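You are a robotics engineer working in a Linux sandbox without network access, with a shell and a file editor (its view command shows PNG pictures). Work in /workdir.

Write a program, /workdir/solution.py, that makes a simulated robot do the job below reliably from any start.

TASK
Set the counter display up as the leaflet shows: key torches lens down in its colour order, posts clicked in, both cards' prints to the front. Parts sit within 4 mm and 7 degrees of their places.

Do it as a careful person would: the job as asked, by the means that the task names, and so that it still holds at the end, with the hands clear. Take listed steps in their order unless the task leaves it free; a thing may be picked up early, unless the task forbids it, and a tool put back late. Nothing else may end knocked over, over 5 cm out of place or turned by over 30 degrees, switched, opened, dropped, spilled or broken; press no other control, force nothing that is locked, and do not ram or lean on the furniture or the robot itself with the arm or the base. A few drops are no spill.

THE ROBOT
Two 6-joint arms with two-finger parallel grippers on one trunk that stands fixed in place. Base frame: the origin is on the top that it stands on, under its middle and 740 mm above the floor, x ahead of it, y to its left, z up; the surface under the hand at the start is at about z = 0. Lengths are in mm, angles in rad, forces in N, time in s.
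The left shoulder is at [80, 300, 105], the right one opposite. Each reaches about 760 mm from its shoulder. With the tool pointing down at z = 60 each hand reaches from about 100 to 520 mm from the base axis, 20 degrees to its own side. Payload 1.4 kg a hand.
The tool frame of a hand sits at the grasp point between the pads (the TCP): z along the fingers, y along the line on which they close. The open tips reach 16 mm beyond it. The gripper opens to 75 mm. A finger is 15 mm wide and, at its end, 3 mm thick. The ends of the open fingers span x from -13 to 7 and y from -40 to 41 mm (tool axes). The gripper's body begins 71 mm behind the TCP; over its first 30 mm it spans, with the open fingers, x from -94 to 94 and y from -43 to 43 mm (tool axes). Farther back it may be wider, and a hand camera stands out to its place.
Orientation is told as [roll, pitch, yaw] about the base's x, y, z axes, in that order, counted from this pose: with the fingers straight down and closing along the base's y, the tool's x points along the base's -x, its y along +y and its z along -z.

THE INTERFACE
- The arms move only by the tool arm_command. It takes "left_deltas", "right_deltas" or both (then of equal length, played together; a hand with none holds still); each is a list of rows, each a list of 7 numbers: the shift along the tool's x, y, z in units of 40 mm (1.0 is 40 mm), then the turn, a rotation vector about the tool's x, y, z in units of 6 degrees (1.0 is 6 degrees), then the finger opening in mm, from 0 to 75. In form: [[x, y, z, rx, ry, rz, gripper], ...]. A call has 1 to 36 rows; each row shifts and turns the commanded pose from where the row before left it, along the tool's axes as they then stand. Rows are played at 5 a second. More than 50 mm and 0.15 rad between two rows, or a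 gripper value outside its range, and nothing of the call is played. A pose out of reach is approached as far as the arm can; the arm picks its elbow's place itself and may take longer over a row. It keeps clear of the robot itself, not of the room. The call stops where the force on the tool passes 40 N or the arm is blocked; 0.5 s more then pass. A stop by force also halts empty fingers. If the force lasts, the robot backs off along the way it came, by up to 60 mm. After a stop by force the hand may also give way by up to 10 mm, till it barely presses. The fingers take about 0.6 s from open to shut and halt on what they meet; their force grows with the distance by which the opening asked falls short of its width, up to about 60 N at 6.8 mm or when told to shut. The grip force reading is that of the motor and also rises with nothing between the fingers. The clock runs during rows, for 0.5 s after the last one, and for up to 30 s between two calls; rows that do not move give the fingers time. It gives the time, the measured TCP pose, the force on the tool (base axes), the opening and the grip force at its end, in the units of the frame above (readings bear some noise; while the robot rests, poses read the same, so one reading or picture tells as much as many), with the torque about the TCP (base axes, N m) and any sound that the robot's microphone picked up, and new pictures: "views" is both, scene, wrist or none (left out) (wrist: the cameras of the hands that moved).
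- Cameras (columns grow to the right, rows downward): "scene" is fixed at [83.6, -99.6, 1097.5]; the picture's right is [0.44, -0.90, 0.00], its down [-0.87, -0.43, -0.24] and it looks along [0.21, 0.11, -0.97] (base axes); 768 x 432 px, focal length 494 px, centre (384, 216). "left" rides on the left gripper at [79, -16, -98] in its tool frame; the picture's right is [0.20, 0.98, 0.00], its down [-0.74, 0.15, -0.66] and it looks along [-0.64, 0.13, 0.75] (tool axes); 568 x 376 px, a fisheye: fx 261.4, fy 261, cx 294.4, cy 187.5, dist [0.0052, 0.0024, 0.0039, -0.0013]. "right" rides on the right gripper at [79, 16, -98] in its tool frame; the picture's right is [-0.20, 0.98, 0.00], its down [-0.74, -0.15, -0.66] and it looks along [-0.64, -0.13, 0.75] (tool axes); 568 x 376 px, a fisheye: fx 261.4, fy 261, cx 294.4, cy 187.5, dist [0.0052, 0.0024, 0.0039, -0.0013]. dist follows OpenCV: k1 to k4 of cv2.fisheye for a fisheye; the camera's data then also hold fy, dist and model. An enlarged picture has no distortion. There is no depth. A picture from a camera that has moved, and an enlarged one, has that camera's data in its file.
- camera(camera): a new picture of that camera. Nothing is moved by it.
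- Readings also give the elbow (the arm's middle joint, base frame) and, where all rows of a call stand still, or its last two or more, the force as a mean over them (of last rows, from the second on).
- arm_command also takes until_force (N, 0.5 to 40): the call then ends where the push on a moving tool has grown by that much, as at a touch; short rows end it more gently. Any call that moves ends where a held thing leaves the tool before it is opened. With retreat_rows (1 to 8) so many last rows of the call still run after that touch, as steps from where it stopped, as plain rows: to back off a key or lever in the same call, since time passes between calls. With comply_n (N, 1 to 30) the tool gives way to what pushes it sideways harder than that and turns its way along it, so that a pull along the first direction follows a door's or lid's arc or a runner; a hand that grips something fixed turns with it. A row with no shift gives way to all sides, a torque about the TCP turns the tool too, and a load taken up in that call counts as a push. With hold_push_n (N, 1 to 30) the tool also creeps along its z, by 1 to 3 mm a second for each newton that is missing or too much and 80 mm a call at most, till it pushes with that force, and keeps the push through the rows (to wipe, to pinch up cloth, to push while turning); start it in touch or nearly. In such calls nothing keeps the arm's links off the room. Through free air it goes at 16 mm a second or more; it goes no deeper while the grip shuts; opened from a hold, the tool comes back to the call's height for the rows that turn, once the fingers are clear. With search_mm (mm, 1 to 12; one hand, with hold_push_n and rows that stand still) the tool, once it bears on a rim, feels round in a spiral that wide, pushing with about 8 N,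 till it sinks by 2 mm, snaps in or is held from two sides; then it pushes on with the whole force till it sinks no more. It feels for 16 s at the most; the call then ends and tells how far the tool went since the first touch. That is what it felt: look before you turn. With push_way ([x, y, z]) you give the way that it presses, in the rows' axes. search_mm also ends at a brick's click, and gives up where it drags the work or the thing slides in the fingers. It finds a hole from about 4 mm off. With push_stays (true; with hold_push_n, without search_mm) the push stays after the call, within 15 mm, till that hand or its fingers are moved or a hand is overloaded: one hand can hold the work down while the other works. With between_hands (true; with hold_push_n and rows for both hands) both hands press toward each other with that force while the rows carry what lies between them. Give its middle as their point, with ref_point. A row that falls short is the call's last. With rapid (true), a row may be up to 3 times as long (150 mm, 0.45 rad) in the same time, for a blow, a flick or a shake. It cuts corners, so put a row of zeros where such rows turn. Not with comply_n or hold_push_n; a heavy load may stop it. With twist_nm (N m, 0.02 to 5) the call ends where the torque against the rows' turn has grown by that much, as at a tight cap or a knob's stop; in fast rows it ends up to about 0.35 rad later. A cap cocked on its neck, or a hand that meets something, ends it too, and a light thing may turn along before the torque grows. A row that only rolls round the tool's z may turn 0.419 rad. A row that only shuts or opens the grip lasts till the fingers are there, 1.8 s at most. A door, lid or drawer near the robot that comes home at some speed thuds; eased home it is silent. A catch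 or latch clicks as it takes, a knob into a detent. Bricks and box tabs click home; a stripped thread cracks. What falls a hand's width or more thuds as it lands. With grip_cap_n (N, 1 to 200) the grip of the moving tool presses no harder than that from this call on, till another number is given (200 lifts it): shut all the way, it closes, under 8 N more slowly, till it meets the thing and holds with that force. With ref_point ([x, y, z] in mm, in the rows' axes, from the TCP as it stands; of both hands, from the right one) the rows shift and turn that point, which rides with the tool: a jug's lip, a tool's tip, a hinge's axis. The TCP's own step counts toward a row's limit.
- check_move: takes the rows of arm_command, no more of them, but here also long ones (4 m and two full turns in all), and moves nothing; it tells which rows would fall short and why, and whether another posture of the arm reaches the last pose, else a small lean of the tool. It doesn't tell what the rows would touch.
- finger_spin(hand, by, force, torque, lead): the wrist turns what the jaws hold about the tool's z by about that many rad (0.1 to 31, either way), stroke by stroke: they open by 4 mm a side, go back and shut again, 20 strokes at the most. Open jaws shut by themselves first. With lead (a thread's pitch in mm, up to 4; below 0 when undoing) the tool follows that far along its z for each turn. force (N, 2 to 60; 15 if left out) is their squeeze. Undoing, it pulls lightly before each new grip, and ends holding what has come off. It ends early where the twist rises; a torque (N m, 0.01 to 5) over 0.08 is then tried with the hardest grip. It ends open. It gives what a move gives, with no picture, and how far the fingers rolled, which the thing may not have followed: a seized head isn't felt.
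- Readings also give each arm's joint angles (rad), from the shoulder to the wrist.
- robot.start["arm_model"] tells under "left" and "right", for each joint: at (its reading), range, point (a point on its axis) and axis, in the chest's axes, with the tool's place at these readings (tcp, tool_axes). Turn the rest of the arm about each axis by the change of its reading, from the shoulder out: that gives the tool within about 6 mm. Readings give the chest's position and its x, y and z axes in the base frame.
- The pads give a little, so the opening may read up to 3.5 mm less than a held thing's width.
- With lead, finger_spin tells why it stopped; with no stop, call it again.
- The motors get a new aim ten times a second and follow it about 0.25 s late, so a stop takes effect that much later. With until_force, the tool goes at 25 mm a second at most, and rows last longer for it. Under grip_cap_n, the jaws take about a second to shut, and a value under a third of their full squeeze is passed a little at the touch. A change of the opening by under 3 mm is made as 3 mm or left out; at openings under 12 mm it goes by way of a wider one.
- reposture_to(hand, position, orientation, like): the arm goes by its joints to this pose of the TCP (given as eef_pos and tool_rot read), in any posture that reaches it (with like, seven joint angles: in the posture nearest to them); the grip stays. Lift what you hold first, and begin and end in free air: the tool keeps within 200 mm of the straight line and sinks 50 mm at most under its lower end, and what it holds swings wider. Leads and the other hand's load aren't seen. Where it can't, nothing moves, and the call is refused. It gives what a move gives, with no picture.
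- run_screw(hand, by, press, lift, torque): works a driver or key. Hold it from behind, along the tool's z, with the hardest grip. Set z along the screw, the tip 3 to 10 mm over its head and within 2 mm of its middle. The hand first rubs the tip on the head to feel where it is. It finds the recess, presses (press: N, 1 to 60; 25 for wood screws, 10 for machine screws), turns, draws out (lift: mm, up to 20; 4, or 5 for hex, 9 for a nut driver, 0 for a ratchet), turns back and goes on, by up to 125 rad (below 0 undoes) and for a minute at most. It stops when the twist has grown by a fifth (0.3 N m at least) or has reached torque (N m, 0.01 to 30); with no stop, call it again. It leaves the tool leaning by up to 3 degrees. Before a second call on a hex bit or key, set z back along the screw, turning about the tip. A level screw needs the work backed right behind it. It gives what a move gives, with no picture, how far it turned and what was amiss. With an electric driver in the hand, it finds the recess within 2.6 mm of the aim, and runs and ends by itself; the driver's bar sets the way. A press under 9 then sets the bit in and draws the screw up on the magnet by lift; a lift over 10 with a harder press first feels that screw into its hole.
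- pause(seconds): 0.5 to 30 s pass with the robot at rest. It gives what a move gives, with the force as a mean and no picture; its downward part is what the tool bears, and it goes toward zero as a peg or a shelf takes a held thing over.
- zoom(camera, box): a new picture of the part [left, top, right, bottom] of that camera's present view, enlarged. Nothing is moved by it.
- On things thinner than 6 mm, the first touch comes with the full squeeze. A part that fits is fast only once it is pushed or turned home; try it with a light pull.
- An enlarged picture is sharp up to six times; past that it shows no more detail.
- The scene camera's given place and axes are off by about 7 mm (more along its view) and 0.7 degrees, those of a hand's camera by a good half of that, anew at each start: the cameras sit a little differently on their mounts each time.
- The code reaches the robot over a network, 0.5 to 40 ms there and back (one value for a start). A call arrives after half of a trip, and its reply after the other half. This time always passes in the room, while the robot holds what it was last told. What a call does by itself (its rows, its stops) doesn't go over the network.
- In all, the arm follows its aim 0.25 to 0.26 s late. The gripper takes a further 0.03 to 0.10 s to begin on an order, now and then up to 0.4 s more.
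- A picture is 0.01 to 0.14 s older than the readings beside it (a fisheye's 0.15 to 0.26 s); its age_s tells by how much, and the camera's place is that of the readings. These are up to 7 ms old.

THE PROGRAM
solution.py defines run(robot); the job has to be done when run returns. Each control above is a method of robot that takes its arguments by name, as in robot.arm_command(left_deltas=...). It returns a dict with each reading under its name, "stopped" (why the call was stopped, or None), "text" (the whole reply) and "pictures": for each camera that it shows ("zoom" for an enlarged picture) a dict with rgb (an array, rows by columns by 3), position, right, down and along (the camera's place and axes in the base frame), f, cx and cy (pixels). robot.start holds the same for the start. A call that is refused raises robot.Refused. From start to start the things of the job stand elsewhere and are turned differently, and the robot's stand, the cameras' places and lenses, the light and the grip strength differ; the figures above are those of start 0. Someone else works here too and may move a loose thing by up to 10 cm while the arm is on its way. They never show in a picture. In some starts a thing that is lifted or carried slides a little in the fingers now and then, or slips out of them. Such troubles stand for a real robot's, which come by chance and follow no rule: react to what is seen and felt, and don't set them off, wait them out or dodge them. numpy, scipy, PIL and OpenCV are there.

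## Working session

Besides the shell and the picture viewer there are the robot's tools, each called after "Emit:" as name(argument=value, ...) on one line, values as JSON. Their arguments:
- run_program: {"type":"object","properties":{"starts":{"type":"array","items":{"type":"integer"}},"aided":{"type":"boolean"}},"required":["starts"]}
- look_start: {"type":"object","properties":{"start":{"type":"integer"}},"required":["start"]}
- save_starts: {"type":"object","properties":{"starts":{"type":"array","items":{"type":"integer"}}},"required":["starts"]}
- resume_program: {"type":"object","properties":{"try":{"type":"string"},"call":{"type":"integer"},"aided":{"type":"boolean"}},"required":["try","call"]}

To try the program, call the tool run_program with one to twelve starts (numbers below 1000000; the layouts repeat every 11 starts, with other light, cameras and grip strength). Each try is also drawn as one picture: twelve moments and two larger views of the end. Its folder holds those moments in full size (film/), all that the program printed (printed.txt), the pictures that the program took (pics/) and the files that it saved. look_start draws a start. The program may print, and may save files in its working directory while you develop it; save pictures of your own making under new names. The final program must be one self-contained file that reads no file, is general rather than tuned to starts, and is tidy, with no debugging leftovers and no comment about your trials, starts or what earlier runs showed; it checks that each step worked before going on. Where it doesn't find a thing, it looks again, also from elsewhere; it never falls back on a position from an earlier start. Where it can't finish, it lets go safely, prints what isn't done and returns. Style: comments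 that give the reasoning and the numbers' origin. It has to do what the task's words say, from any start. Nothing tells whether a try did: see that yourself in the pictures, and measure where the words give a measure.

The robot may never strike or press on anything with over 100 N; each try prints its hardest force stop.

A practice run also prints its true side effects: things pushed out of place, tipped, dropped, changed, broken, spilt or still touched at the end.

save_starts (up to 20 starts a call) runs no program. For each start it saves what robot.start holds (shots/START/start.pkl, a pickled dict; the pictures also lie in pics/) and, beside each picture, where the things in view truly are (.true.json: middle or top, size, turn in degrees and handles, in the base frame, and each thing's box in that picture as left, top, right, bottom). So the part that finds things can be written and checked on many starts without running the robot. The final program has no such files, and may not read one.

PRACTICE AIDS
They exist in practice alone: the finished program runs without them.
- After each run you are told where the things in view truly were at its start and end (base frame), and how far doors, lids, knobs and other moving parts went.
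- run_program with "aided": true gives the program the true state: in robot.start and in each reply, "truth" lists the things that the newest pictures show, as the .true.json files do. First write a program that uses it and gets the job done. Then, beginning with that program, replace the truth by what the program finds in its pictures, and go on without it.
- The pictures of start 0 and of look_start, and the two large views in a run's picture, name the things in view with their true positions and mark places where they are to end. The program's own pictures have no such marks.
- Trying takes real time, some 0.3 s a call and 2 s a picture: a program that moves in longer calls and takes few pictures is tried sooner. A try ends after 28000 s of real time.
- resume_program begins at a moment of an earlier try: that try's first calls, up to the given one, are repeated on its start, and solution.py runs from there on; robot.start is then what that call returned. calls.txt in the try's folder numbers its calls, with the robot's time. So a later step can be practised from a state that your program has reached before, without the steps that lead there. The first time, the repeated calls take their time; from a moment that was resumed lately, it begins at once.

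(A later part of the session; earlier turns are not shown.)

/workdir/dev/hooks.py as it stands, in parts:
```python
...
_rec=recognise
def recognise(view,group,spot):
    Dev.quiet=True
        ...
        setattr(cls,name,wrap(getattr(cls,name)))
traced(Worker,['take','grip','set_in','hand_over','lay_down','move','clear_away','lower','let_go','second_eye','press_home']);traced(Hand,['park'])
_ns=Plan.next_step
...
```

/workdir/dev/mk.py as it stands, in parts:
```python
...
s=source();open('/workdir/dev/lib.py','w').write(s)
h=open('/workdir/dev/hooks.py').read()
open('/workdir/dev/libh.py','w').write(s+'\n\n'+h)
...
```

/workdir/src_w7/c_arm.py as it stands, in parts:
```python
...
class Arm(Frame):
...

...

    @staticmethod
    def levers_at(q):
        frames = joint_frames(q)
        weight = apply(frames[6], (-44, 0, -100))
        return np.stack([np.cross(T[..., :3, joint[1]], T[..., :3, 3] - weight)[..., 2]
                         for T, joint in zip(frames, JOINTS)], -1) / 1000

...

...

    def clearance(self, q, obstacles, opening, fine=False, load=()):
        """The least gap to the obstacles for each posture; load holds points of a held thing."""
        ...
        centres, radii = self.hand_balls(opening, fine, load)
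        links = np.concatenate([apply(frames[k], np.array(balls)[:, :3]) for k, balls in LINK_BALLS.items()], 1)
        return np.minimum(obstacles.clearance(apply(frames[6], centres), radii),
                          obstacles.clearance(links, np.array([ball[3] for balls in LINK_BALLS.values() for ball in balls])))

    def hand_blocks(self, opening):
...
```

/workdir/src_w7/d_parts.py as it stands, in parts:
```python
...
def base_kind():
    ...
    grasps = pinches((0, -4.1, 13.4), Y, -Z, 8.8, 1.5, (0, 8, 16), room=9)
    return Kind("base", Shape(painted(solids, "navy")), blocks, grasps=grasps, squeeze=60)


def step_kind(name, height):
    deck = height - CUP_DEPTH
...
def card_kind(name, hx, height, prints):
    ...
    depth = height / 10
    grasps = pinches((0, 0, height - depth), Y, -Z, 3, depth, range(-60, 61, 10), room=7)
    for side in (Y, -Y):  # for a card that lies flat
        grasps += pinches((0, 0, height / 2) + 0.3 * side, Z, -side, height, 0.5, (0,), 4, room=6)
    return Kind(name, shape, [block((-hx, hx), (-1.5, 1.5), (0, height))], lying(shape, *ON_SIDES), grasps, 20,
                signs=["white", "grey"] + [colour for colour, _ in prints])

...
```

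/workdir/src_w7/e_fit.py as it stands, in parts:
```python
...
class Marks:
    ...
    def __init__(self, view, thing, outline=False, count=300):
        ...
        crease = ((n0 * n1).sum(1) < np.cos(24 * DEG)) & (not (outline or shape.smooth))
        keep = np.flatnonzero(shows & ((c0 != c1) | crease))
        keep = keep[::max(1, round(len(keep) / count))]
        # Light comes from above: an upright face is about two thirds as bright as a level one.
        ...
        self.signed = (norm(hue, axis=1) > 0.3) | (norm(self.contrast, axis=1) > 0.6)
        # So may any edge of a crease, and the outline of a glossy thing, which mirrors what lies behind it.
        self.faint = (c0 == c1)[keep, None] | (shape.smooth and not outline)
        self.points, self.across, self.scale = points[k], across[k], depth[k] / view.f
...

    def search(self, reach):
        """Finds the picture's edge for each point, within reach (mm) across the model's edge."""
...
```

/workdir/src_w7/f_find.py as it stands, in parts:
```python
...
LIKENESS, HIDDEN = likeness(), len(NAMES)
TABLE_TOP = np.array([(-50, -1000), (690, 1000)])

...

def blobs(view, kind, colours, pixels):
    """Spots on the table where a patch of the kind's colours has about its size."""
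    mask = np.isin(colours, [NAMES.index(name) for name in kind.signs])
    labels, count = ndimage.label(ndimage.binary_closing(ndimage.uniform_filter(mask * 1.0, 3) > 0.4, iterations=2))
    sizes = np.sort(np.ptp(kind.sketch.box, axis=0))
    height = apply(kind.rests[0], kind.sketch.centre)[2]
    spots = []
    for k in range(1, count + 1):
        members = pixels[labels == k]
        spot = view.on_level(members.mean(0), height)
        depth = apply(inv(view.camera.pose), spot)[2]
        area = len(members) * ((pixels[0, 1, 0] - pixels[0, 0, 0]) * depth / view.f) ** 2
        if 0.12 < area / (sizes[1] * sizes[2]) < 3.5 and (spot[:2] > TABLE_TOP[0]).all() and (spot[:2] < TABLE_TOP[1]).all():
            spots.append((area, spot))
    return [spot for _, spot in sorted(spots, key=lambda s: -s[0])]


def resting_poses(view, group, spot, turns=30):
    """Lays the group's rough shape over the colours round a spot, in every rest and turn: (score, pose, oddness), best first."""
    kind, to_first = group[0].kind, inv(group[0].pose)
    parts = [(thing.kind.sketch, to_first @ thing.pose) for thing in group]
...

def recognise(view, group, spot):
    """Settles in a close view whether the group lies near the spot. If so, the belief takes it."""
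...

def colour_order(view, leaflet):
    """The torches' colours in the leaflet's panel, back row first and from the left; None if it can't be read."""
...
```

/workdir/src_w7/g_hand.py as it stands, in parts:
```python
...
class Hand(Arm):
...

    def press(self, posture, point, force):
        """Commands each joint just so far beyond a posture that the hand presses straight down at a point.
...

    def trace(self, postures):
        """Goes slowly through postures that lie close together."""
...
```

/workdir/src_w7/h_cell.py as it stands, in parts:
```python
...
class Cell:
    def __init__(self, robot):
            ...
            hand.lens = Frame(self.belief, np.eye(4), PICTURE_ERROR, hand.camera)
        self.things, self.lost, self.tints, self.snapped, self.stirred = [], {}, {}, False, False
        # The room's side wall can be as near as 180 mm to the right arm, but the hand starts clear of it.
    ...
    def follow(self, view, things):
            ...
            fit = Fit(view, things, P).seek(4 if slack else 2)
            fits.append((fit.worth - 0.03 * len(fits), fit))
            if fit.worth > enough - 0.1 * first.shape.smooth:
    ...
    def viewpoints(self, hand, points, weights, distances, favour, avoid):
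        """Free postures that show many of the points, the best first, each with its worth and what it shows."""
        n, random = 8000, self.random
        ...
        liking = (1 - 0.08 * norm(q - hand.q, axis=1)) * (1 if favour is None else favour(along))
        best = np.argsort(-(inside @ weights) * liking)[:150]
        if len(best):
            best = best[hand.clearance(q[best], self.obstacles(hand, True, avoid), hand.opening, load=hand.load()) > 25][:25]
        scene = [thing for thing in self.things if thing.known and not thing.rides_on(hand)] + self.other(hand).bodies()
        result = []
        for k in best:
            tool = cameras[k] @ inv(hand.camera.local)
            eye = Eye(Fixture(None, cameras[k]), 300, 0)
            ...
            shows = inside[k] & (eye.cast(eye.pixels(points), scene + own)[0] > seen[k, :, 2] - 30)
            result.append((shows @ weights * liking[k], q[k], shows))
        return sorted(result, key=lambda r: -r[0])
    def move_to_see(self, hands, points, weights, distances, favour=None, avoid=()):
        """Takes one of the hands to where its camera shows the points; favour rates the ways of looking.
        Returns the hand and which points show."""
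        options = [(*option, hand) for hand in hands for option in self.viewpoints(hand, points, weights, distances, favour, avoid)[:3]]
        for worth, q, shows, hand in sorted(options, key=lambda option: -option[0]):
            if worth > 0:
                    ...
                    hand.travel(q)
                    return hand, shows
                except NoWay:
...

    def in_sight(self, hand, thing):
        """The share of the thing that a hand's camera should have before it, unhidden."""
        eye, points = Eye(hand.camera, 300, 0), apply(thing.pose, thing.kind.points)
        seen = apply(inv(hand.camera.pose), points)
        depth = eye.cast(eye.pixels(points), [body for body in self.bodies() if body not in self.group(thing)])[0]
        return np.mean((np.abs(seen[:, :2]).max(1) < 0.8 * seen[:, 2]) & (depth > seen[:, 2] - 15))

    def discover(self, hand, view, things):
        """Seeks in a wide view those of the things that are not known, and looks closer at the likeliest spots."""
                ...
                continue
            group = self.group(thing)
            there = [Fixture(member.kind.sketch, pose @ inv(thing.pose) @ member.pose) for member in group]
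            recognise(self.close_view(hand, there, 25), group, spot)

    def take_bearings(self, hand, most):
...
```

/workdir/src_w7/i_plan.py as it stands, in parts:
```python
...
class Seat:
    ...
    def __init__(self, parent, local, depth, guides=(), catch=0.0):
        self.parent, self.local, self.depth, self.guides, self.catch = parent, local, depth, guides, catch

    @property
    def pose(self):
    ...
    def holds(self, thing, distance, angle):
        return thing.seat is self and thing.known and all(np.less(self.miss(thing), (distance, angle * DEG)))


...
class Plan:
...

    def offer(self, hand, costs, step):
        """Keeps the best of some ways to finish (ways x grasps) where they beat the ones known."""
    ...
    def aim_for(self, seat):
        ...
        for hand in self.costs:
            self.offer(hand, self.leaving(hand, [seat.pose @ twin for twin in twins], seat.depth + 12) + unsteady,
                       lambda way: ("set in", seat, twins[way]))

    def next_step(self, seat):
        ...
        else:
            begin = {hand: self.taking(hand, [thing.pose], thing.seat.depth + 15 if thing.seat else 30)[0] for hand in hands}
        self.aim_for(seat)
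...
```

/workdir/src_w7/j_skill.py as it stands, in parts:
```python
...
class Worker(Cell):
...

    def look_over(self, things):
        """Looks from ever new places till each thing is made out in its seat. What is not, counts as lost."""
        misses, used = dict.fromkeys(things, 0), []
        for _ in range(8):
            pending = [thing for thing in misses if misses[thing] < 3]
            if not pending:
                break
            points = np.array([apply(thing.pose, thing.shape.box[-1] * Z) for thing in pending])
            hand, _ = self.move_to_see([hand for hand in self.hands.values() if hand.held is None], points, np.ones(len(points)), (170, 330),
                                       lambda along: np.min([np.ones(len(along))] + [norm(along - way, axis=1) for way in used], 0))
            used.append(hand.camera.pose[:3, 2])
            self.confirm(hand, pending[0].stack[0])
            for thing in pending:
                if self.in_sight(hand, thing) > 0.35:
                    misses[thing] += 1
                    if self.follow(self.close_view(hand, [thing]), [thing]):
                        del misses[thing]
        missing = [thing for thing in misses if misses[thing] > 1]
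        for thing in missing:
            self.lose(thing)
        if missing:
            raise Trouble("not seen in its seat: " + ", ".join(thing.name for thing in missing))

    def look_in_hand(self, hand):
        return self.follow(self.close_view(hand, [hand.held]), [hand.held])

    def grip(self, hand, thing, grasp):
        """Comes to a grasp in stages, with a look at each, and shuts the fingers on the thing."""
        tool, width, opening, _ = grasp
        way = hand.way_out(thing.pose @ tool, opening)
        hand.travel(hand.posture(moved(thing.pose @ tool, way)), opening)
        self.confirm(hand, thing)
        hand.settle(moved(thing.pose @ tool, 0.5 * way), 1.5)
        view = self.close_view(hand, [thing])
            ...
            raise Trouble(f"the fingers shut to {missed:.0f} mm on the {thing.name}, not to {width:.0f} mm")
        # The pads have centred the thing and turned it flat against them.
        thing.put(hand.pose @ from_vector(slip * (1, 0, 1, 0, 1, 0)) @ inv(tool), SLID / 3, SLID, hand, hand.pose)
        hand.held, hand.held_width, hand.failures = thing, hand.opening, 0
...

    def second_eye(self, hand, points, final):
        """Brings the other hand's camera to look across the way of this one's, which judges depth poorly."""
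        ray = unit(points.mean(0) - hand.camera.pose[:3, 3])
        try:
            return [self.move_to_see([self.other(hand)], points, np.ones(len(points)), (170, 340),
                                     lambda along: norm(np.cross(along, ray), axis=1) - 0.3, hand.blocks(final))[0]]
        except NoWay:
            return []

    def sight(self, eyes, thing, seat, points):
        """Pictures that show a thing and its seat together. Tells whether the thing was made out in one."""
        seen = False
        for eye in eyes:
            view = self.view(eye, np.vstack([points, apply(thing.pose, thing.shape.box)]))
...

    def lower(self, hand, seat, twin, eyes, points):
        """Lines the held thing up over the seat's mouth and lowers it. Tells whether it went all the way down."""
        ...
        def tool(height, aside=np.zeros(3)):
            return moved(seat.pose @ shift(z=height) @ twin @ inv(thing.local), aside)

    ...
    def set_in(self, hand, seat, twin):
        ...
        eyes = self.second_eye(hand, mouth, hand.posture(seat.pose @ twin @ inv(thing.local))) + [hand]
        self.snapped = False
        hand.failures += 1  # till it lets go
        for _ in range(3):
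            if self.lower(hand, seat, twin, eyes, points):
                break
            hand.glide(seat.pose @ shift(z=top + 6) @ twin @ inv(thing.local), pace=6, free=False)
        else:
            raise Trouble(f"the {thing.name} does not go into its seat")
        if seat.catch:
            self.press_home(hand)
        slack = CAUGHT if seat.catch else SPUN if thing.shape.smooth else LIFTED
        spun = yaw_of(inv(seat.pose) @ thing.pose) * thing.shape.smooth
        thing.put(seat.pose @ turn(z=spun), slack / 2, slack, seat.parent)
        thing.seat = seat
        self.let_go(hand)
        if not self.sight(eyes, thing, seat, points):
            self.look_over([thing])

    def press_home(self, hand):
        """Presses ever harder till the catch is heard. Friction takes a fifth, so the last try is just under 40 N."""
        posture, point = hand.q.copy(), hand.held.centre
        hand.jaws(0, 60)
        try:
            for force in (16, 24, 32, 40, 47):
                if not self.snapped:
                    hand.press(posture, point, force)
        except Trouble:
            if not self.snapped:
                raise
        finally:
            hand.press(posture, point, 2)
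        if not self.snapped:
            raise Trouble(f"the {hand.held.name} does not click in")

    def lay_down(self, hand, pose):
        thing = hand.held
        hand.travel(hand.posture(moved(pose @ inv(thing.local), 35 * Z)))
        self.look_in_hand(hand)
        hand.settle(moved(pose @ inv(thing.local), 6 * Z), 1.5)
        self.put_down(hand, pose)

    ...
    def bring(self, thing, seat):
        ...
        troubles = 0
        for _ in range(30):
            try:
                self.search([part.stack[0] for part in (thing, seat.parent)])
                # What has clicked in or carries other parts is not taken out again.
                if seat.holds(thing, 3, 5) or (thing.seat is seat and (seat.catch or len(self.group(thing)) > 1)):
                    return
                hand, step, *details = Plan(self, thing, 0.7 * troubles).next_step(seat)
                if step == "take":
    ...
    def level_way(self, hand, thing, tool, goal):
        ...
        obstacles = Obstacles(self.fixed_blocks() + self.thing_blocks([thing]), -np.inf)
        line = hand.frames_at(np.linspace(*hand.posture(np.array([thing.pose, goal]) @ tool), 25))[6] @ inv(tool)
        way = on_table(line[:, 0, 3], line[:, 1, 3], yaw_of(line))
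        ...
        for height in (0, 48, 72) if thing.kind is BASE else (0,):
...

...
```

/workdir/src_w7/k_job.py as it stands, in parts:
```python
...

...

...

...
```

```bash
cd /workdir && cat > tmp/ed1.py <<'E'
import sys;sys.path.insert(0,'/workdir/dev')
from ed import *
# --- finding
sub('src/f_find.py','TABLE_TOP = np.array([(-50, -1000), (690, 1000)])','''# Where the job's things may lie: between the table's edge and the back wall, and within the arms' reach.
TABLE_TOP = np.array([(-50, -750), (670, 800)])''')
span('src/f_find.py','def blobs(','def resting_poses','''def blobs(view, kind, colours, pixels):
    """Spots on the table where a patch of the kind's colours has about its size."""
    sizes = np.sort(np.ptp(kind.sketch.box, axis=0))
    height = apply(kind.rests[0], kind.sketch.centre)[2]
    spots = []
    # White may run into the wall or the leaflet, so a print is also sought by itself.
    for signs in {tuple(kind.signs), tuple(name for name in kind.signs if name not in ("white", "grey"))} - {()}:
        mask = np.isin(colours, [NAMES.index(name) for name in signs])
        labels, count = ndimage.label(ndimage.binary_closing(ndimage.uniform_filter(mask * 1.0, 3) > 0.4, iterations=2))
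        for k in range(1, count + 1):
            members = pixels[labels == k]
            spot = view.on_level(members.mean(0), height)
            depth = apply(inv(view.camera.pose), spot)[2]
            area = len(members) * ((pixels[0, 1, 0] - pixels[0, 0, 0]) * depth / view.f) ** 2
            if 0.12 < area / (sizes[1] * sizes[2]) < 3.5 and (spot[:2] > TABLE_TOP[0]).all() and (spot[:2] < TABLE_TOP[1]).all():
                spots.append((area, spot))
    return [spot for _, spot in sorted(spots, key=lambda s: -s[0])]


''')
span('src/f_find.py','def recognise(','def colour_order','''def trials_at(view, group, spot):
    """Fits a group in its likeliest few poses round a spot: (rank, whether it passes, errors, pose, group)."""
    thing, belief, trials = group[0], group[0].belief, []
    poses = resting_poses(view, group, spot)
    for score, pose, oddness in poses:
        alike = [apart(pose @ twin, trial[3])[1] < 28 * DEG for trial in trials for twin in thing.kind.twins]
        if score < max(0.2, poses[0][0] - 0.2) or any(alike) or len(trials) == 4:
            continue
        # The edges are sought close to where the colours are, but that tells nothing yet of the camera's place.
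        thing.put(pose, spread(100, 0.02, 0.02, 30), NUDGED)
        near = np.zeros_like(belief.P)
        near[thing.part, thing.part] = thing.covariance(spread(2.5 + np.ptp(thing.kind.sketch.box) / 70, 5, 1.5, 5))
        fit = Fit(view, group, belief.P.copy())
        worth = fit.refine(Fit(view, group, near).seek(3).x, (2.5, 1.5, 0.8)) - oddness / 2
        colours = colour_match(fit)
        # In a clear view the right thing meets 0.65 of its edges or more; drawings and other things up to 0.55.
        trials.append((worth + 0.3 * colours + 0.5 * score, worth > 0.62 and colours > 0.3, fit.x, pose, group))
    thing.found = False
    return trials


def recognise(view, groups, spot):
    """Settles in a close view whether one of the groups lies near the spot. If so, the belief takes it."""
    trials = [trial for group in groups for trial in trials_at(view, group, spot)]
    _, passes, x, pose, group = max(trials, key=lambda trial: trial[0], default=(0, False, None, None, None))
    if passes:
        thing = group[0]
        thing.put(pose, spread(100, 0.02, 0.02, 30), NUDGED)
        fit = Fit(view, group, thing.belief.P)
        fit.refine(x, (0.8,))
        if thing.kind is LEAFLET:
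            # Its drawing is not known exactly enough to calibrate a camera by it.
            thing.put(pose @ from_vector(fit.x[thing.part]), 2 * NUDGED, spread(8, 6, 1, 3))
        else:
            fit.accept()


''')
sub('src/d_parts.py','''blocks, grasps=grasps, squeeze=60)


def patch''','''blocks, grasps=grasps, squeeze=60, signs=("white", "grey", "blue", "yellow"))


def patch''')
span('dev/hooks.py','def recognise(view,group,spot):','TRUE=','''def recognise(view,groups,spot):
    Dev.quiet=True
    try: _rec(view,groups,spot)
    finally: Dev.quiet=False
    group=([g for g in groups if g[0].found]+groups)[0];r=group[0].found
    f=Fit(view,group,view.camera.belief.P);f.refine(f.start,(.8,));os.makedirs('look',exist_ok=True);cv2.imwrite('look/%03d.jpg'%view.n,overlay(view,f.marks,f.x))
    note('  rec',Dev.cam,group[0].name,spot.round(),r,'match %.2f colour %.2f'%(f.match,colour_match(f)) if r else '',brief(group[0].pose) if r else '');return r
''')
sub('src/h_cell.py','''            group = self.group(thing)
            there = [Fixture(member.kind.sketch, pose @ inv(thing.pose) @ member.pose) for member in group]
            recognise(self.close_view(hand, there, 25), group, spot)
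''','''            there = [Fixture(member.kind.sketch, pose @ inv(thing.pose) @ member.pose) for member in self.group(thing)]
            # From above, one step nearly passes for the other, so both are tried.
            rivals = [other for other in things if not other.known and (other is thing or {kind, other.kind} == {LOW_STEP, TALL_STEP})]
            recognise(self.close_view(hand, there, 25), [self.group(other) for other in rivals], spot)
''')
span('src/h_cell.py','    def search(self',None,'''    def uncover(self, points, weights):
        """Turns the free arms so that they hide as little as they can of the points from the scene camera."""
        eye = self.scene_camera.pose[:3, 3]
        for hand in [hand for hand in self.hands.values() if hand.held is None]:
            q = np.array([hand.q] + [(swing, lean, *hand.rest[2:]) for swing in np.arange(-1.2, 1.3, 0.3) for lean in (-0.65, -0.3, 0)])
            frames = hand.frames_at(q)
            centres = np.concatenate([hand.link_centres(frames), apply(frames[6], hand.OUTLIERS)], 1)
            hidden = (norm(np.cross(centres[:, :, None] - eye, unit(points - eye)), axis=3) < 80).any(1) @ weights
            hidden[1:] += 0.05 * weights.sum() + np.where(hand.clearance(q[1:], self.obstacles(hand, True), hand.opening) > 25, 0, np.inf)
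            if hidden.argmin():
                hand.travel(q[hidden.argmin()])

    def search(self, things):
        """Finds things by the scene camera and the free hands' cameras in turn, each time looking where none has yet."""
        points = box(np.arange(20, 640, 40), np.arange(TABLE_TOP[0, 1] + 70, self.far_left or 720, 40), [10])
        weights = np.full(len(points), 0.01 if self.far_left else 1.0)
        for thing in things:
            if thing in self.lost:
                weights += np.exp(-(norm(points - self.lost[thing][0][:3, 3], axis=1) / 110) ** 2)
        for attempt in range(21):
            missing = [thing for thing in things if not thing.known]
            if not missing:
                return
            try:
                if attempt % 3 == 0 or attempt == 1:
                    self.uncover(points, weights)
                    hand, zones = None, [box((0, 620), (y - 300, y + 300), (0, 100)) for y in (-400, 50, 500)]
                else:
                    hand, zones = self.move_to_see([hand for hand in self.hands.values() if hand.held is None], points, weights, (260, 480)), [None]
                    self.take_bearings(hand, 2)
            except NoWay:
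                weights = np.sqrt(weights)
                continue
            shown = np.zeros(len(points), bool)
            for zone in zones:
                view = self.wide_view(hand, zone)
                self.discover(hand, view, missing)
                pixels = view.pixels(points)
                shown |= view.holds(pixels, 30) & (view.cast(pixels, view.scene)[1] < 0)
            # A thing is made out only where all of it shows, so the rim of a hidden patch counts as hidden.
            shown = np.array([shown[norm(points - point, axis=1) < 60].all() for point in points])
            weights[shown] *= 0.2
            if self.far_left is None:
                # The job's things stand clear of the side wall, the rack by 310 mm or more.
                self.side_wall = min([self.side_wall] + [thing.centre[1] - (310 if thing.kind is RACK else 180) for thing in things if thing.known])
        if not all(thing.known for thing in things):
            raise Trouble("not found: " + ", ".join(thing.name for thing in things if not thing.known))
''')
sub('src/h_cell.py','''        best = np.argsort(-(inside @ weights) * liking)[:150]
        if len(best):
            best = best[hand.clearance(q[best], self.obstacles(hand, True, avoid), hand.opening, load=hand.load()) > 25][:25]
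''','''        best, obstacles = [], self.obstacles(hand, True, avoid)
        for some in np.array_split(np.argsort(-(inside @ weights) * liking), 8):
            if len(some) and len(best) < 25:
                best += list(some[hand.clearance(q[some], obstacles, hand.opening, load=hand.load()) > 25])
''')
sub('src/h_cell.py','        for k in best:\n','        for k in best[:25]:\n')
sub('src/h_cell.py','''            result.append((shows @ weights * liking[k], q[k], shows))''','''            result.append((shows @ weights * liking[k], q[k]))''')
sub('src/h_cell.py','each with its worth and what it shows."""','each with its worth."""')
sub('src/h_cell.py','''        """Takes one of the hands to where its camera shows the points; favour rates the ways of looking.
        Returns the hand and which points show."""''','''        """Takes one of the hands to where its camera shows the points, and returns it; favour rates the ways of looking."""''')
sub('src/h_cell.py','for worth, q, shows, hand in sorted','for worth, q, hand in sorted')
sub('src/h_cell.py','return hand, shows','return hand')
sub('src/h_cell.py','0.03 * len(fits)','0.05 * len(fits)')
sub('src/c_arm.py','''        links = np.concatenate([apply(frames[k], np.array(balls)[:, :3]) for k, balls in LINK_BALLS.items()], 1)
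        return np.minimum(obstacles.clearance(apply(frames[6], centres), radii),
                          obstacles.clearance(links, np.array([ball[3] for balls in LINK_BALLS.values() for ball in balls])))
''','''        return np.minimum(obstacles.clearance(apply(frames[6], centres), radii),
                          obstacles.clearance(self.link_centres(frames), np.concatenate(list(LINK_BALLS.values()))[:, 3]))
''')
sub('src/c_arm.py','''    def clearance(self, q''','''    @staticmethod
    def link_centres(frames):
        return np.concatenate([apply(frames[k], np.array(balls)[:, :3]) for k, balls in LINK_BALLS.items()], 1)

    def clearance(self, q''')
# --- grazing faces
sub('src/e_fit.py','''        keep = np.flatnonzero(shows & ((c0 != c1) | crease))
''','''        # A face that is seen at under 7 degrees shows a gloss, not its colours.
        rays = unit(view.rays(uv[k]))
        g0, g1 = (np.abs((n * rays).sum(1)) < 0.12 for n in (n0, n1))
        keep = np.flatnonzero(shows & ((c0 != c1) | crease) & ~(g0 & g1))
''')
sub('src/e_fit.py','''        # So may any edge of a crease, and the outline of a glossy thing, which mirrors what lies behind it.
        self.faint = (c0 == c1)[keep, None] |''','''        # So may any edge of a crease or a gloss, and the outline of a smooth thing, which mirrors what lies behind it.
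        self.faint = ((c0 == c1) | g0 | g1)[keep, None] |''')
# --- pressing
span('src/g_hand.py','    def press(self','    def trace(','''    def pressing(self, q, point, force):
        """The command under which the hand, in the postures q, presses straight down at a point: each joint is
        told just so far beyond. A command that merely lay lower would also push sideways, enough to tip the display."""
        levers = [np.cross(T[..., :3, joint[1]], point - T[..., :3, 3])[..., 2] for T, joint in zip(self.frames_at(q), JOINTS)]
        return q - force * np.stack(levers, -1) / 1000 / self.STIFFNESS

    def strength(self, q, point):
        """The hardest such push (N). The robot takes an arm for blocked that is some 140 mm or 0.5 rad behind its command."""
        forces = np.arange(2, 47, 4)
        aims = np.array([self.pressing(q, point, force) for force in forces])
        lag = inv(self.reading(q)) @ self.reading(aims)
        able = (norm(lag[..., :3, 3], axis=-1) < 135) & (np.trace(lag, axis1=-2, axis2=-1) > 2 + 2 * np.cos(0.5)) & (leeway(aims) > -0.03)
        return forces[np.maximum(able.cumprod(0).sum(0) - 1, 0)]

    def press(self, q, point, force):
        aim = self.reading(np.clip(self.pressing(q, point, force) + self.droop, LOWEST, HIGHEST))
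        self.command(straight(self.aim, aim, 8) + [aim] * 2)

''')
sub('src/i_plan.py','''        self.parent, self.local, self.depth, self.guides, self.catch = parent, local, depth, guides, catch
''','''        self.parent, self.local, self.depth, self.guides, self.catch = parent, local, depth, guides, catch
        self.clicked = False
''')
sub('src/i_plan.py','''        return thing.seat is self and thing.known and all(np.less(self.miss(thing), (distance, angle * DEG)))
''','''        fast = self.clicked or not self.catch
        return thing.seat is self and thing.known and fast and all(np.less(self.miss(thing), (distance, angle * DEG)))
''')
sub('src/i_plan.py','''    def offer(self''','''    def picking(self, hand):
        """What each grasp costs where the thing is now. Where room is short, the fingers open less."""
        poses, lift = [self.thing.pose], self.thing.seat.depth + 15 if self.thing.seat else 30
        return np.minimum(self.taking(hand, poses, lift), self.leaving(hand, poses, lift) + self.costs[hand] + 3)[0]

    def weakness(self, hand, poses):
        """A cost for the grasps in which the hand can't press hard on the thing at these poses."""
        q = np.nan_to_num(hand.posture(np.asarray(poses)[:, None] @ self.tools))
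        return (46 - hand.strength(q, poses[0][:3, 3])) / 6

    def offer(self''')
sub('src/i_plan.py','''            self.offer(hand, self.leaving(hand, [seat.pose @ twin for twin in twins], seat.depth + 12) + unsteady,
                       lambda way: ("set in", seat, twins[way]))
''','''            poses = [seat.pose @ twin for twin in twins]
            costs = self.leaving(hand, poses, seat.depth + 12) + unsteady + (self.weakness(hand, poses) if seat.catch else 0)
            self.offer(hand, costs, lambda way: ("set in", seat, twins[way]))
''')
sub('src/i_plan.py','''            begin = {hand: self.taking(hand, [thing.pose], thing.seat.depth + 15 if thing.seat else 30)[0] for hand in hands}''','''            begin = {hand: self.picking(hand) for hand in hands}''')
# --- skills
span('src/j_skill.py','    def look_over(','    def look_in_hand','''    def look_over(self, things):
        """Looks from ever new places till each thing is made out in its seat, three times at the most.
        One that was twice in sight and never made out counts as lost."""
        looks, made_out, used, back = dict.fromkeys(things, 0), set(), [], things[0].stack[0].pose[:3, 1]

        def favour(along):
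            # The rows and the cards show best from the front or the back.
            return (0.5 + np.abs(along @ back)) * np.min([np.ones(len(along))] + [norm(along - way, axis=1) for way in used], 0)

        for _ in range(8):
            pending = [thing for thing in looks if looks[thing] < 3]
            if not pending:
                break
            points = np.array([apply(thing.pose, thing.shape.box[-1] * Z) for thing in pending])
            hand = self.move_to_see([hand for hand in self.hands.values() if hand.held is None], points, np.ones(len(points)), (170, 380), favour)
            used.append(hand.camera.pose[:3, 2])
            self.confirm(hand, pending[0].stack[0])
            for thing in pending:
                # A card that is seen edge on tells nothing.
                sides = np.ptp(thing.shape.box, axis=0)
                breadth = np.abs(unit(hand.camera.pose[:3, 3] - thing.centre) @ thing.pose[:3, :3]) @ (sides.min() / sides)
                if self.in_sight(hand, thing) > 0.35 and breadth > 0.25:
                    looks[thing] += 1
                    if self.follow(self.close_view(hand, [thing]), [thing]):
                        made_out.add(thing)
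                        looks[thing] += 3 * all(np.less(thing.seat.miss(thing), (3, 5 * DEG)))
        missing = [thing for thing in things if looks[thing] > 1 and thing not in made_out]
        for thing in missing:
            self.lose(thing)
        if missing:
            raise Trouble("not seen in its seat: " + ", ".join(thing.name for thing in missing))

''')
sub('src/j_skill.py','''        way = hand.way_out(thing.pose @ tool, opening)
''','''        q, obstacles = hand.posture(thing.pose @ tool)[None], Obstacles(self.fixed_blocks() + self.thing_blocks([thing]))
        opening = max((opening, released(width)), key=lambda opening: min(hand.clearance(q, obstacles, opening, True)[0], 3))
        way = hand.way_out(thing.pose @ tool, opening)
''')
sub('src/j_skill.py','''        # The pads have centred the thing and turned it flat against them.
''','''        self.origins.setdefault(thing, thing.pose)
        # The pads have centred the thing and turned it flat against them.
''')
sub('src/h_cell.py','self.things, self.lost, self.tints, self.snapped, self.stirred = [], {}, {}, False, False','self.things, self.lost, self.origins, self.tints, self.snapped, self.stirred = [], {}, {}, {}, False, False')
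span('src/j_skill.py','    def second_eye(','    def sight(','''    def second_eye(self, hand, points, final):
        """Brings the other hand's camera to look across the way of this one's, which judges depth poorly.
        Failing that, the scene camera (None) may have a free view."""
        ray = unit(points.mean(0) - hand.camera.pose[:3, 3])
        for distances in ((170, 340), (340, 560)):
            try:
                return [self.move_to_see([self.other(hand)], points, np.ones(len(points)), distances,
                                         lambda along: norm(np.cross(along, ray), axis=1) - 0.3, hand.blocks(final))]
            except NoWay:
                continue
        return [None] if self.in_sight(None, hand.held) > 0.5 else []

''')
span('src/h_cell.py','    def in_sight(','    def discover','''    def in_sight(self, hand, thing):
        """The share of the thing that a hand's camera, or the scene camera, should have before it, unhidden."""
        eye, points = Eye(hand.camera if hand else self.scene_camera, 300, 0), apply(thing.pose, thing.kind.points)
        seen = apply(inv(eye.camera.pose), points)
        depth = eye.cast(eye.pixels(points), [body for body in self.bodies() if body not in self.group(thing)])[0]
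        return np.mean((np.abs(seen[:, :2]).max(1) < 0.8 * seen[:, 2]) & (depth > seen[:, 2] - 15))

''')
sub('src/j_skill.py','def lower(self, hand, seat, twin, eyes, points):','def lower(self, hand, seat, twin, eyes, points, offset):')
sub('src/j_skill.py','seat.pose @ shift(z=height) @ twin @ inv(thing.local), aside)','seat.pose @ shift(*offset, height) @ twin @ inv(thing.local), aside)')
span('src/j_skill.py','        self.snapped = False\n        hand.failures += 1','    def lay_down','''        self.snapped = False
        hand.failures += 1  # till it lets go
        # The chamfers catch 2 mm; if the pictures mislead by more, it is tried beside the place that they show.
        for offset in [(0, 0), (0, 0)] + [(2.5, 0), (0, 2.5), (-2.5, 0), (0, -2.5)] * (hand.failures > 1):
            went_in = False
            try:
                went_in = self.lower(hand, seat, twin, eyes, points, offset)
            finally:
                if not (went_in or hand.emptied()):
                    hand.glide(moved(hand.pose, (top + 8 - (inv(seat.pose) @ thing.pose)[2, 3]) * Z), pace=6, free=False)
            if went_in:
                break
        else:
            raise Trouble(f"the {thing.name} does not go into its seat")
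        self.release_in(hand, seat)
        if not self.sight(eyes, thing, seat, points):
            self.look_over([thing])

    def release_in(self, hand, seat):
        """Presses the held thing home if the seat has a catch, and leaves it there."""
        thing = hand.held
        if seat.catch:
            self.press_home(hand, seat)
        slack = CAUGHT if seat.catch else SPUN if thing.shape.smooth else LIFTED
        spun = yaw_of(inv(seat.pose) @ thing.pose)
        spun = spun if thing.shape.smooth else np.pi * np.round(spun / np.pi)
        thing.put(seat.pose @ shift(z=seat.catch * (not seat.clicked)) @ turn(z=spun), slack / 2, slack, seat.parent)
        thing.seat = seat
        self.let_go(hand)

    def press_home(self, hand, seat):
        """Presses ever harder till the catch is heard. Friction takes a fifth, so the last try is just under 40 N."""
        q, point = hand.q.copy(), hand.held.centre
        hand.jaws(0, 60)
        try:
            for force in np.unique(np.minimum((16, 24, 32, 40, 46), hand.strength(q, point))):
                if not self.snapped:
                    hand.press(q, point, force)
        except Trouble as trouble:
            print(trouble)
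        seat.clicked = self.snapped
        hand.press(q, point, 2)

    def press_anew(self, thing, whim):
        """Takes a part that has not clicked in by the grasp in which a hand presses hardest."""
        plan, seat = Plan(self, thing, whim), thing.seat
        costs = {hand: plan.picking(hand) + 3 * plan.weakness(hand, [thing.pose])[0] for hand in self.hands.values()}
        hand = min(costs, key=lambda hand: costs[hand].min())
        if np.isinf(costs[hand].min()):
            raise NoWay(f"no grasp reaches the {thing.name}")
        self.snapped = False
        self.grip(hand, thing, plan.grasps[costs[hand].argmin()])
        self.release_in(hand, seat)

''')
sub('src/j_skill.py','''                # What has clicked in or carries other parts is not taken out again.
                if seat.holds(thing, 3, 5) or (thing.seat is seat and (seat.catch or len(self.group(thing)) > 1)):
                    return
''','''                # What has clicked in, or carries other parts, or is shut in by them, is not taken out again.
                bound = seat.clicked or any(len(self.group(part)) > 1 for part in (thing, *seat.guides))
                if seat.holds(thing, 3, 5) or (thing.seat is seat and bound):
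                    return
                if thing.seat is seat and seat.catch:
                    self.press_anew(thing, 0.7 * step_count)
                    continue
''')
sub('src/j_skill.py','''        for _ in range(30):
            try:
                self.search([part''','''        for step_count in range(30):
            try:
                self.search([part''')
span('src/j_skill.py','        line = hand.frames_at(np.linspace(*hand.posture(np.array([thing.pose, goal])','    def best_move','''        line = hand.frames_at(np.linspace(*hand.posture(np.array([thing.pose, goal]) @ tool), 25))[6] @ inv(tool)
        line = on_table(line[:, 0, 3], line[:, 1, 3], yaw_of(line))
        outward = np.sin(np.linspace(0, np.pi, 25))[:, None] * unit((line[:, :3, 3] - hand.local[:3, 3]) * (1, 1, 0))
        # The rack is held far from its centre of mass, so it can only slide. The way may bow round what is in it.
        for bow, height in itertools.product((0, -50, 50, -100), (0, 48, 72) if thing.kind is BASE else (0,)):
            way = moved(line, bow * outward)
            q = hand.posture(moved(way @ tool, height * Z))
            if leeway(q).min() > 0.02 and hand.clearance(q, obstacles, 30, load=apply(inv(tool), thing.kind.points)).min() > 8 + height / 6:
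                return height, way
        return None

''')
sub('src/j_skill.py','''            taking = plan.taking(hand, [thing.pose])
            plan.costs[hand][np.isinf(taking[0])] = np.inf
            total = taking + plan.leaving(hand, poses) + costs[:, None]
            for k in np.argsort(total.min(1))[:min(40, np.isfinite(total).any(1).sum())]:
''','''            picking = plan.picking(hand)
            plan.costs[hand][np.isinf(picking)] = np.inf
            total = picking + plan.leaving(hand, poses) + costs[:, None]
            for k in np.argsort(total.min(1))[:min(40, np.isfinite(total).any(1).sum())]:
                if options and total[k].min() > min(option[0] for option in options):
                    break
''')
# --- job
sub('src/k_job.py','self.order, self.places, self.rack_home = None, [], None','self.order, self.places = None, []')
span('src/k_job.py','        # The job\'s things stand clear of the side wall','    def read_leaflet','''        # Other work begins some way to the left of the job's things.
        self.far_left = max(self.leaflet.centre[1] + 420, max(thing.centre[1] for thing in loose) + 130)
        # An arm's errors come apart only in views from several postures.
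        for hand in 2 * [self.left, self.right]:
            points = np.array([thing.centre for thing in loose])
            self.move_to_see([hand], points, self.random.uniform(0.2, 1, len(loose)), (220, 380))
            self.take_bearings(hand, 3)

''')
sub('src/k_job.py','hand, _ = self.move_to_see(self.hands.values(), points, np.ones(8)','hand = self.move_to_see(self.hands.values(), points, np.ones(8)')
sub('src/k_job.py','''        home = self.rack_home
        for _ in range(4):
''','''        if self.rack not in self.origins:
            return
        home = self.origins[self.rack]
        for _ in range(4):
''')
sub('src/k_job.py','''        self.complete(self.places)
        self.return_rack()
''','''        try:
            for seat, parts in self.places[10:]:
                self.fill(seat, parts)
        finally:
            self.return_rack()
        self.complete(self.places)
''')
sub('src/d_parts.py','''    grasps = pinches((0, 0, height - depth), Y, -Z, 3, depth, range(-60, 61, 10), room=7)
''','''    grasps = pinches((0, 0, height - depth), Y, -Z, 3, depth, range(-60, 61, 10), room=7)
    for x in (-0.45 * hx, 0.45 * hx):  # off the middle it is less steady, but two hands can hold it at once
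        grasps += pinches((x, 0, height - depth), Y, -Z, 3, depth, range(-60, 61, 15), 4, room=7)
''')
E
python3 tmp/ed1.py && sed -i "s/'press_home'\]/'press_home','press_anew']/" dev/hooks.py && python3 dev/mk.py && python3 -c "import runpy;runpy.run_path('solution.py')" && OMP_NUM_THREADS=1 python3 tmp/e3.py 024_start{5,6,9,4}
```

```text
== 024_start5
   finite 775 best free [8.84 9.06 9.37] (345 -283 0 | 0 0 -21) chosen 17.2
  move cap (438 -252 -0 | -0 0 94) -> (203 -99 -0 | -0 0 86) right None
   finite 775 best free [4.84 5.06 5.37] (345 -283 0 | 0 0 -21) chosen 12.3
  move base (258 -277 -0 | -0 0 -126) -> (336 -300 0 | 0 0 -166) right 0
   finite 775 best free [4.84 5.06 5.37] (345 -283 0 | 0 0 -21) chosen 11.5
   left r 661 facing 11
   right r 275 facing 76
   time 4
== 024_start6
   finite 994 best free [4.89 5.37 5.42] (330 -280 0 | 0 0 -6) chosen 7.4
  move base (351 -271 -0 | -0 -0 164) -> (351 -281 0 | 0 0 -170) right 0
   finite 994 best free [4.89 5.37 5.42] (330 -280 0 | 0 0 -6) chosen 7.4
   left r 644 facing 16
   right r 293 facing 83
   time 2
== 024_start9
   finite 550 best free [7.37 7.37 7.59] (234 -56 0 | 0 0 -101) chosen 8.9
  move tall step (231 -146 0 | -0 0 139) -> (453 -269 0 | -0 0 146) right None
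   finite 550 best free [3.37 3.37 3.69] (234 -56 0 | 0 0 -101) chosen 4.4
  move base (378 214 -0 | -0 -0 -85) -> (234 -56 0 | 0 0 -101) left 48
   finite 550 best free [3.37 3.37 3.69] (234 -56 0 | 0 0 -101) chosen 3.4
   left r 396 facing 53
   right r 301 facing 66
   time 5
== 024_start4
   finite 317 best free [10.01 10.45 10.55] (172 -0 0 | 0 0 -84) chosen 15.4
  move low step (255 -109 0 | 0 -0 160) -> (287 -328 0 | 0 -0 180) right None
   finite 317 best free [6.01 6.45 6.55] (172 -0 0 | 0 0 -84) chosen 11.2
  move base (177 106 -0 | 0 0 83) -> (264 -142 0 | 0 0 3) right 72
   finite 317 best free [6.01 6.45 6.55] (172 -0 0 | 0 0 -84) chosen 9.7
   left r 487 facing 158
   right r 255 facing 55
   time 3
```

```bash
cd /workdir && cat > tmp/ed2.py <<'E'
import sys;sys.path.insert(0,'/workdir/dev')
from ed import *
sub('src/j_skill.py','''        spun = yaw_of(inv(seat.pose) @ thing.pose)
        spun = spun if thing.shape.smooth else np.pi * np.round(spun / np.pi)
''','''        spun = yaw_of(inv(seat.pose) @ thing.pose) * thing.shape.smooth
''')
span('src/j_skill.py','''        try:
            for force in np.unique''','    def press_anew','''        with contextlib.suppress(Trouble):
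            for force in np.unique(np.minimum((16, 24, 32, 40, 46), hand.strength(q, point))):
                if not self.snapped:
                    hand.press(q, point, force)
        seat.clicked = self.snapped
        with contextlib.suppress(Trouble):
            hand.press(q, point, 2)

''')
E
python3 tmp/ed2.py; sed -n 1,22p src/a_geom.py; for a in "0 395 408" "0 684 699" "1 212 227"; do set -- $a; sed -n $2,$3p runs/024_start$1/log.txt | cut -c1-150; echo; done; grep -l "left the tool" runs/*/log.txt | tr '\n' ' '; df -h /workdir | tail -1
```

```text
import itertools
import time

import cv2
import numpy as np
from scipy import ndimage
from scipy.linalg import block_diag
from scipy.sparse.csgraph import dijkstra
from scipy.spatial import ConvexHull
from scipy.spatial.transform import Rotation

# ----------------------------------------------------------------------------
# Poses (4 x 4 matrices; mm and rad) and solids
# ----------------------------------------------------------------------------
DEG = np.pi / 180
X, Y, Z = np.eye(3)
inv = np.linalg.inv
norm = np.linalg.norm


class Trouble(Exception):
    """A step did not work out; the message tells what was seen or felt."""
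[115 c279 597s]     glide left (381 81 21 | 180 9 -164) miss [-0.3 -0.4 -0.2] 0.3 F [3.7, -2.4, 0.4] open 41.1
[115 c281 599s]     glide left (380 81 48 | 180 9 -164) miss [-2.   0.8 -4.5] 0.9 F [0.0, 0.2, 0.2] open 25.3
[116 c282 601s]   fit left yellow torch match 0.98 surprise 4 n 375 moved 2.4/0.3
[116 c282 601s] STATE 282
[116 c282 602s] PLAN yellow torch left hand over cost 5.1 at (375 81 38 | 103 -75 93) 
[116 c282 602s] > hand_over left
[116 c283 606s]   >> arm_command stopped in row 14 (left hand): the held thing left the tool; the commanded pose is now the measured one ['stopped in 
[116 c283 606s] < hand_over TROUBLE the yellow torch has left the left hand
[116 c283 606s] SAY the yellow torch has left the left hand; trying again
[116 c283 606s] > lose yellow torch
[118 c285 610s]   rec scene yellow torch [292.  41.  11.] True match 0.98 colour 0.64 (266 59 13 | 101 -75 45)
[120 c287 615s] PLAN yellow torch left take cost 6.6 at (266 59 13 | 101 -75 45) (7 2 3 | 0 66 -165)
[120 c287 615s] > take left yellow torch
[120 c287 615s] > grip left yellow torch

[187 c492 1081s]     glide left (367 287 20 | 180 21 170) miss [-0.4 -0.1 -0.6] 0.3 F [1.0, -0.1, 1.6] open 41.1
[187 c494 1084s]     glide left (367 288 48 | 180 21 169) miss [-2.3  0.1 -2. ] 0.4 F [-0.1, 0.5, -1.3] open 22.2
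[188 c495 1085s]   fit left purple torch match 0.27 surprise 1 n 350 moved 0.5/0.4
[188 c495 1086s]   fit left purple torch match 0.40 surprise 5 n 343 moved 7.3/0.3
[188 c495 1086s]   fit left purple torch match 0.49 surprise 8 n 334 moved 17.8/23.4
[188 c495 1086s]   UNSEEN purple torch
[188 c495 1086s] STATE 495
[188 c495 1087s] PLAN purple torch left hand over cost 4.4 at (361 289 40 | 103 -75 67) 
[188 c495 1087s] > hand_over left
[188 c496 1088s]   >> arm_command stopped in row 1 (left hand): the held thing left the tool; the commanded pose is now the measured one ['stopped in 
[188 c496 1088s] < hand_over TROUBLE the purple torch has left the left hand
[188 c496 1088s] SAY the purple torch has left the left hand; trying again
[188 c496 1088s] > lose purple torch
[192 c501 1096s]   fit left base+++++++++ match 0.95 surprise 7 n 964 moved 2.4/0.4
[193 c502 1098s]   fit left cap match 0.91 surprise 1 n 426 moved 1.2/0.1
[195 c504 1100s]   rec left purple torch [367. 294.  11.] True match 0.98 colour 0.74 (338 300 13 | 101 -75 66)

[63 c137 330s]     glide left (273 182 21 | 180 9 170) miss [-0.2 -2.   0.4] 0.1 F [-1.7, 1.1, 0.4] open 40.9
[63 c138 331s]     glide left (273 182 21 | 180 9 170) miss [-0.1 -0.1 -0.5] 0.1 F [0.6, -0.5, 1.9] open 40.9
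[63 c140 333s]     glide left (272 182 50 | 180 9 170) miss [-2.3  1.3  0.2] 0.1 F [0.7, -0.9, -1.2] open 25.2
[64 c141 335s]   fit left green torch match 0.97 surprise 1 n 370 moved 0.6/0.6
[64 c141 335s] STATE 141
[64 c141 336s] PLAN green torch left hand over cost 5.3 at (265 184 43 | 103 -75 68) 
[64 c141 336s] > hand_over left
[64 c141 336s] > park right
[64 c143 341s]   >> arm_command stopped in row 7 (left hand): the held thing left the tool; the commanded pose is now the measured one ['stopped in ro
[64 c143 341s] < hand_over TROUBLE the green torch has left the left hand
[64 c143 341s] SAY the green torch has left the left hand; trying again
[64 c143 341s] > lose green torch
[66 c145 344s]   rec scene green torch [310. 136.  11.] True match 0.98 colour 0.87 (281 147 13 | 101 -75 59)
[68 c147 349s] PLAN green torch left take cost 7.2 at (281 147 13 | 101 -75 59) (8 2 5 | 0 78 -165)
[68 c147 349s] > take left green torch
[68 c147 349s] > grip left green torch

runs/016_start0/log.txt runs/024_start0/log.txt runs/024_start1/log.txt runs/024_start5/log.txt /dev/vda        252G  8.4G   73G  11% /
```

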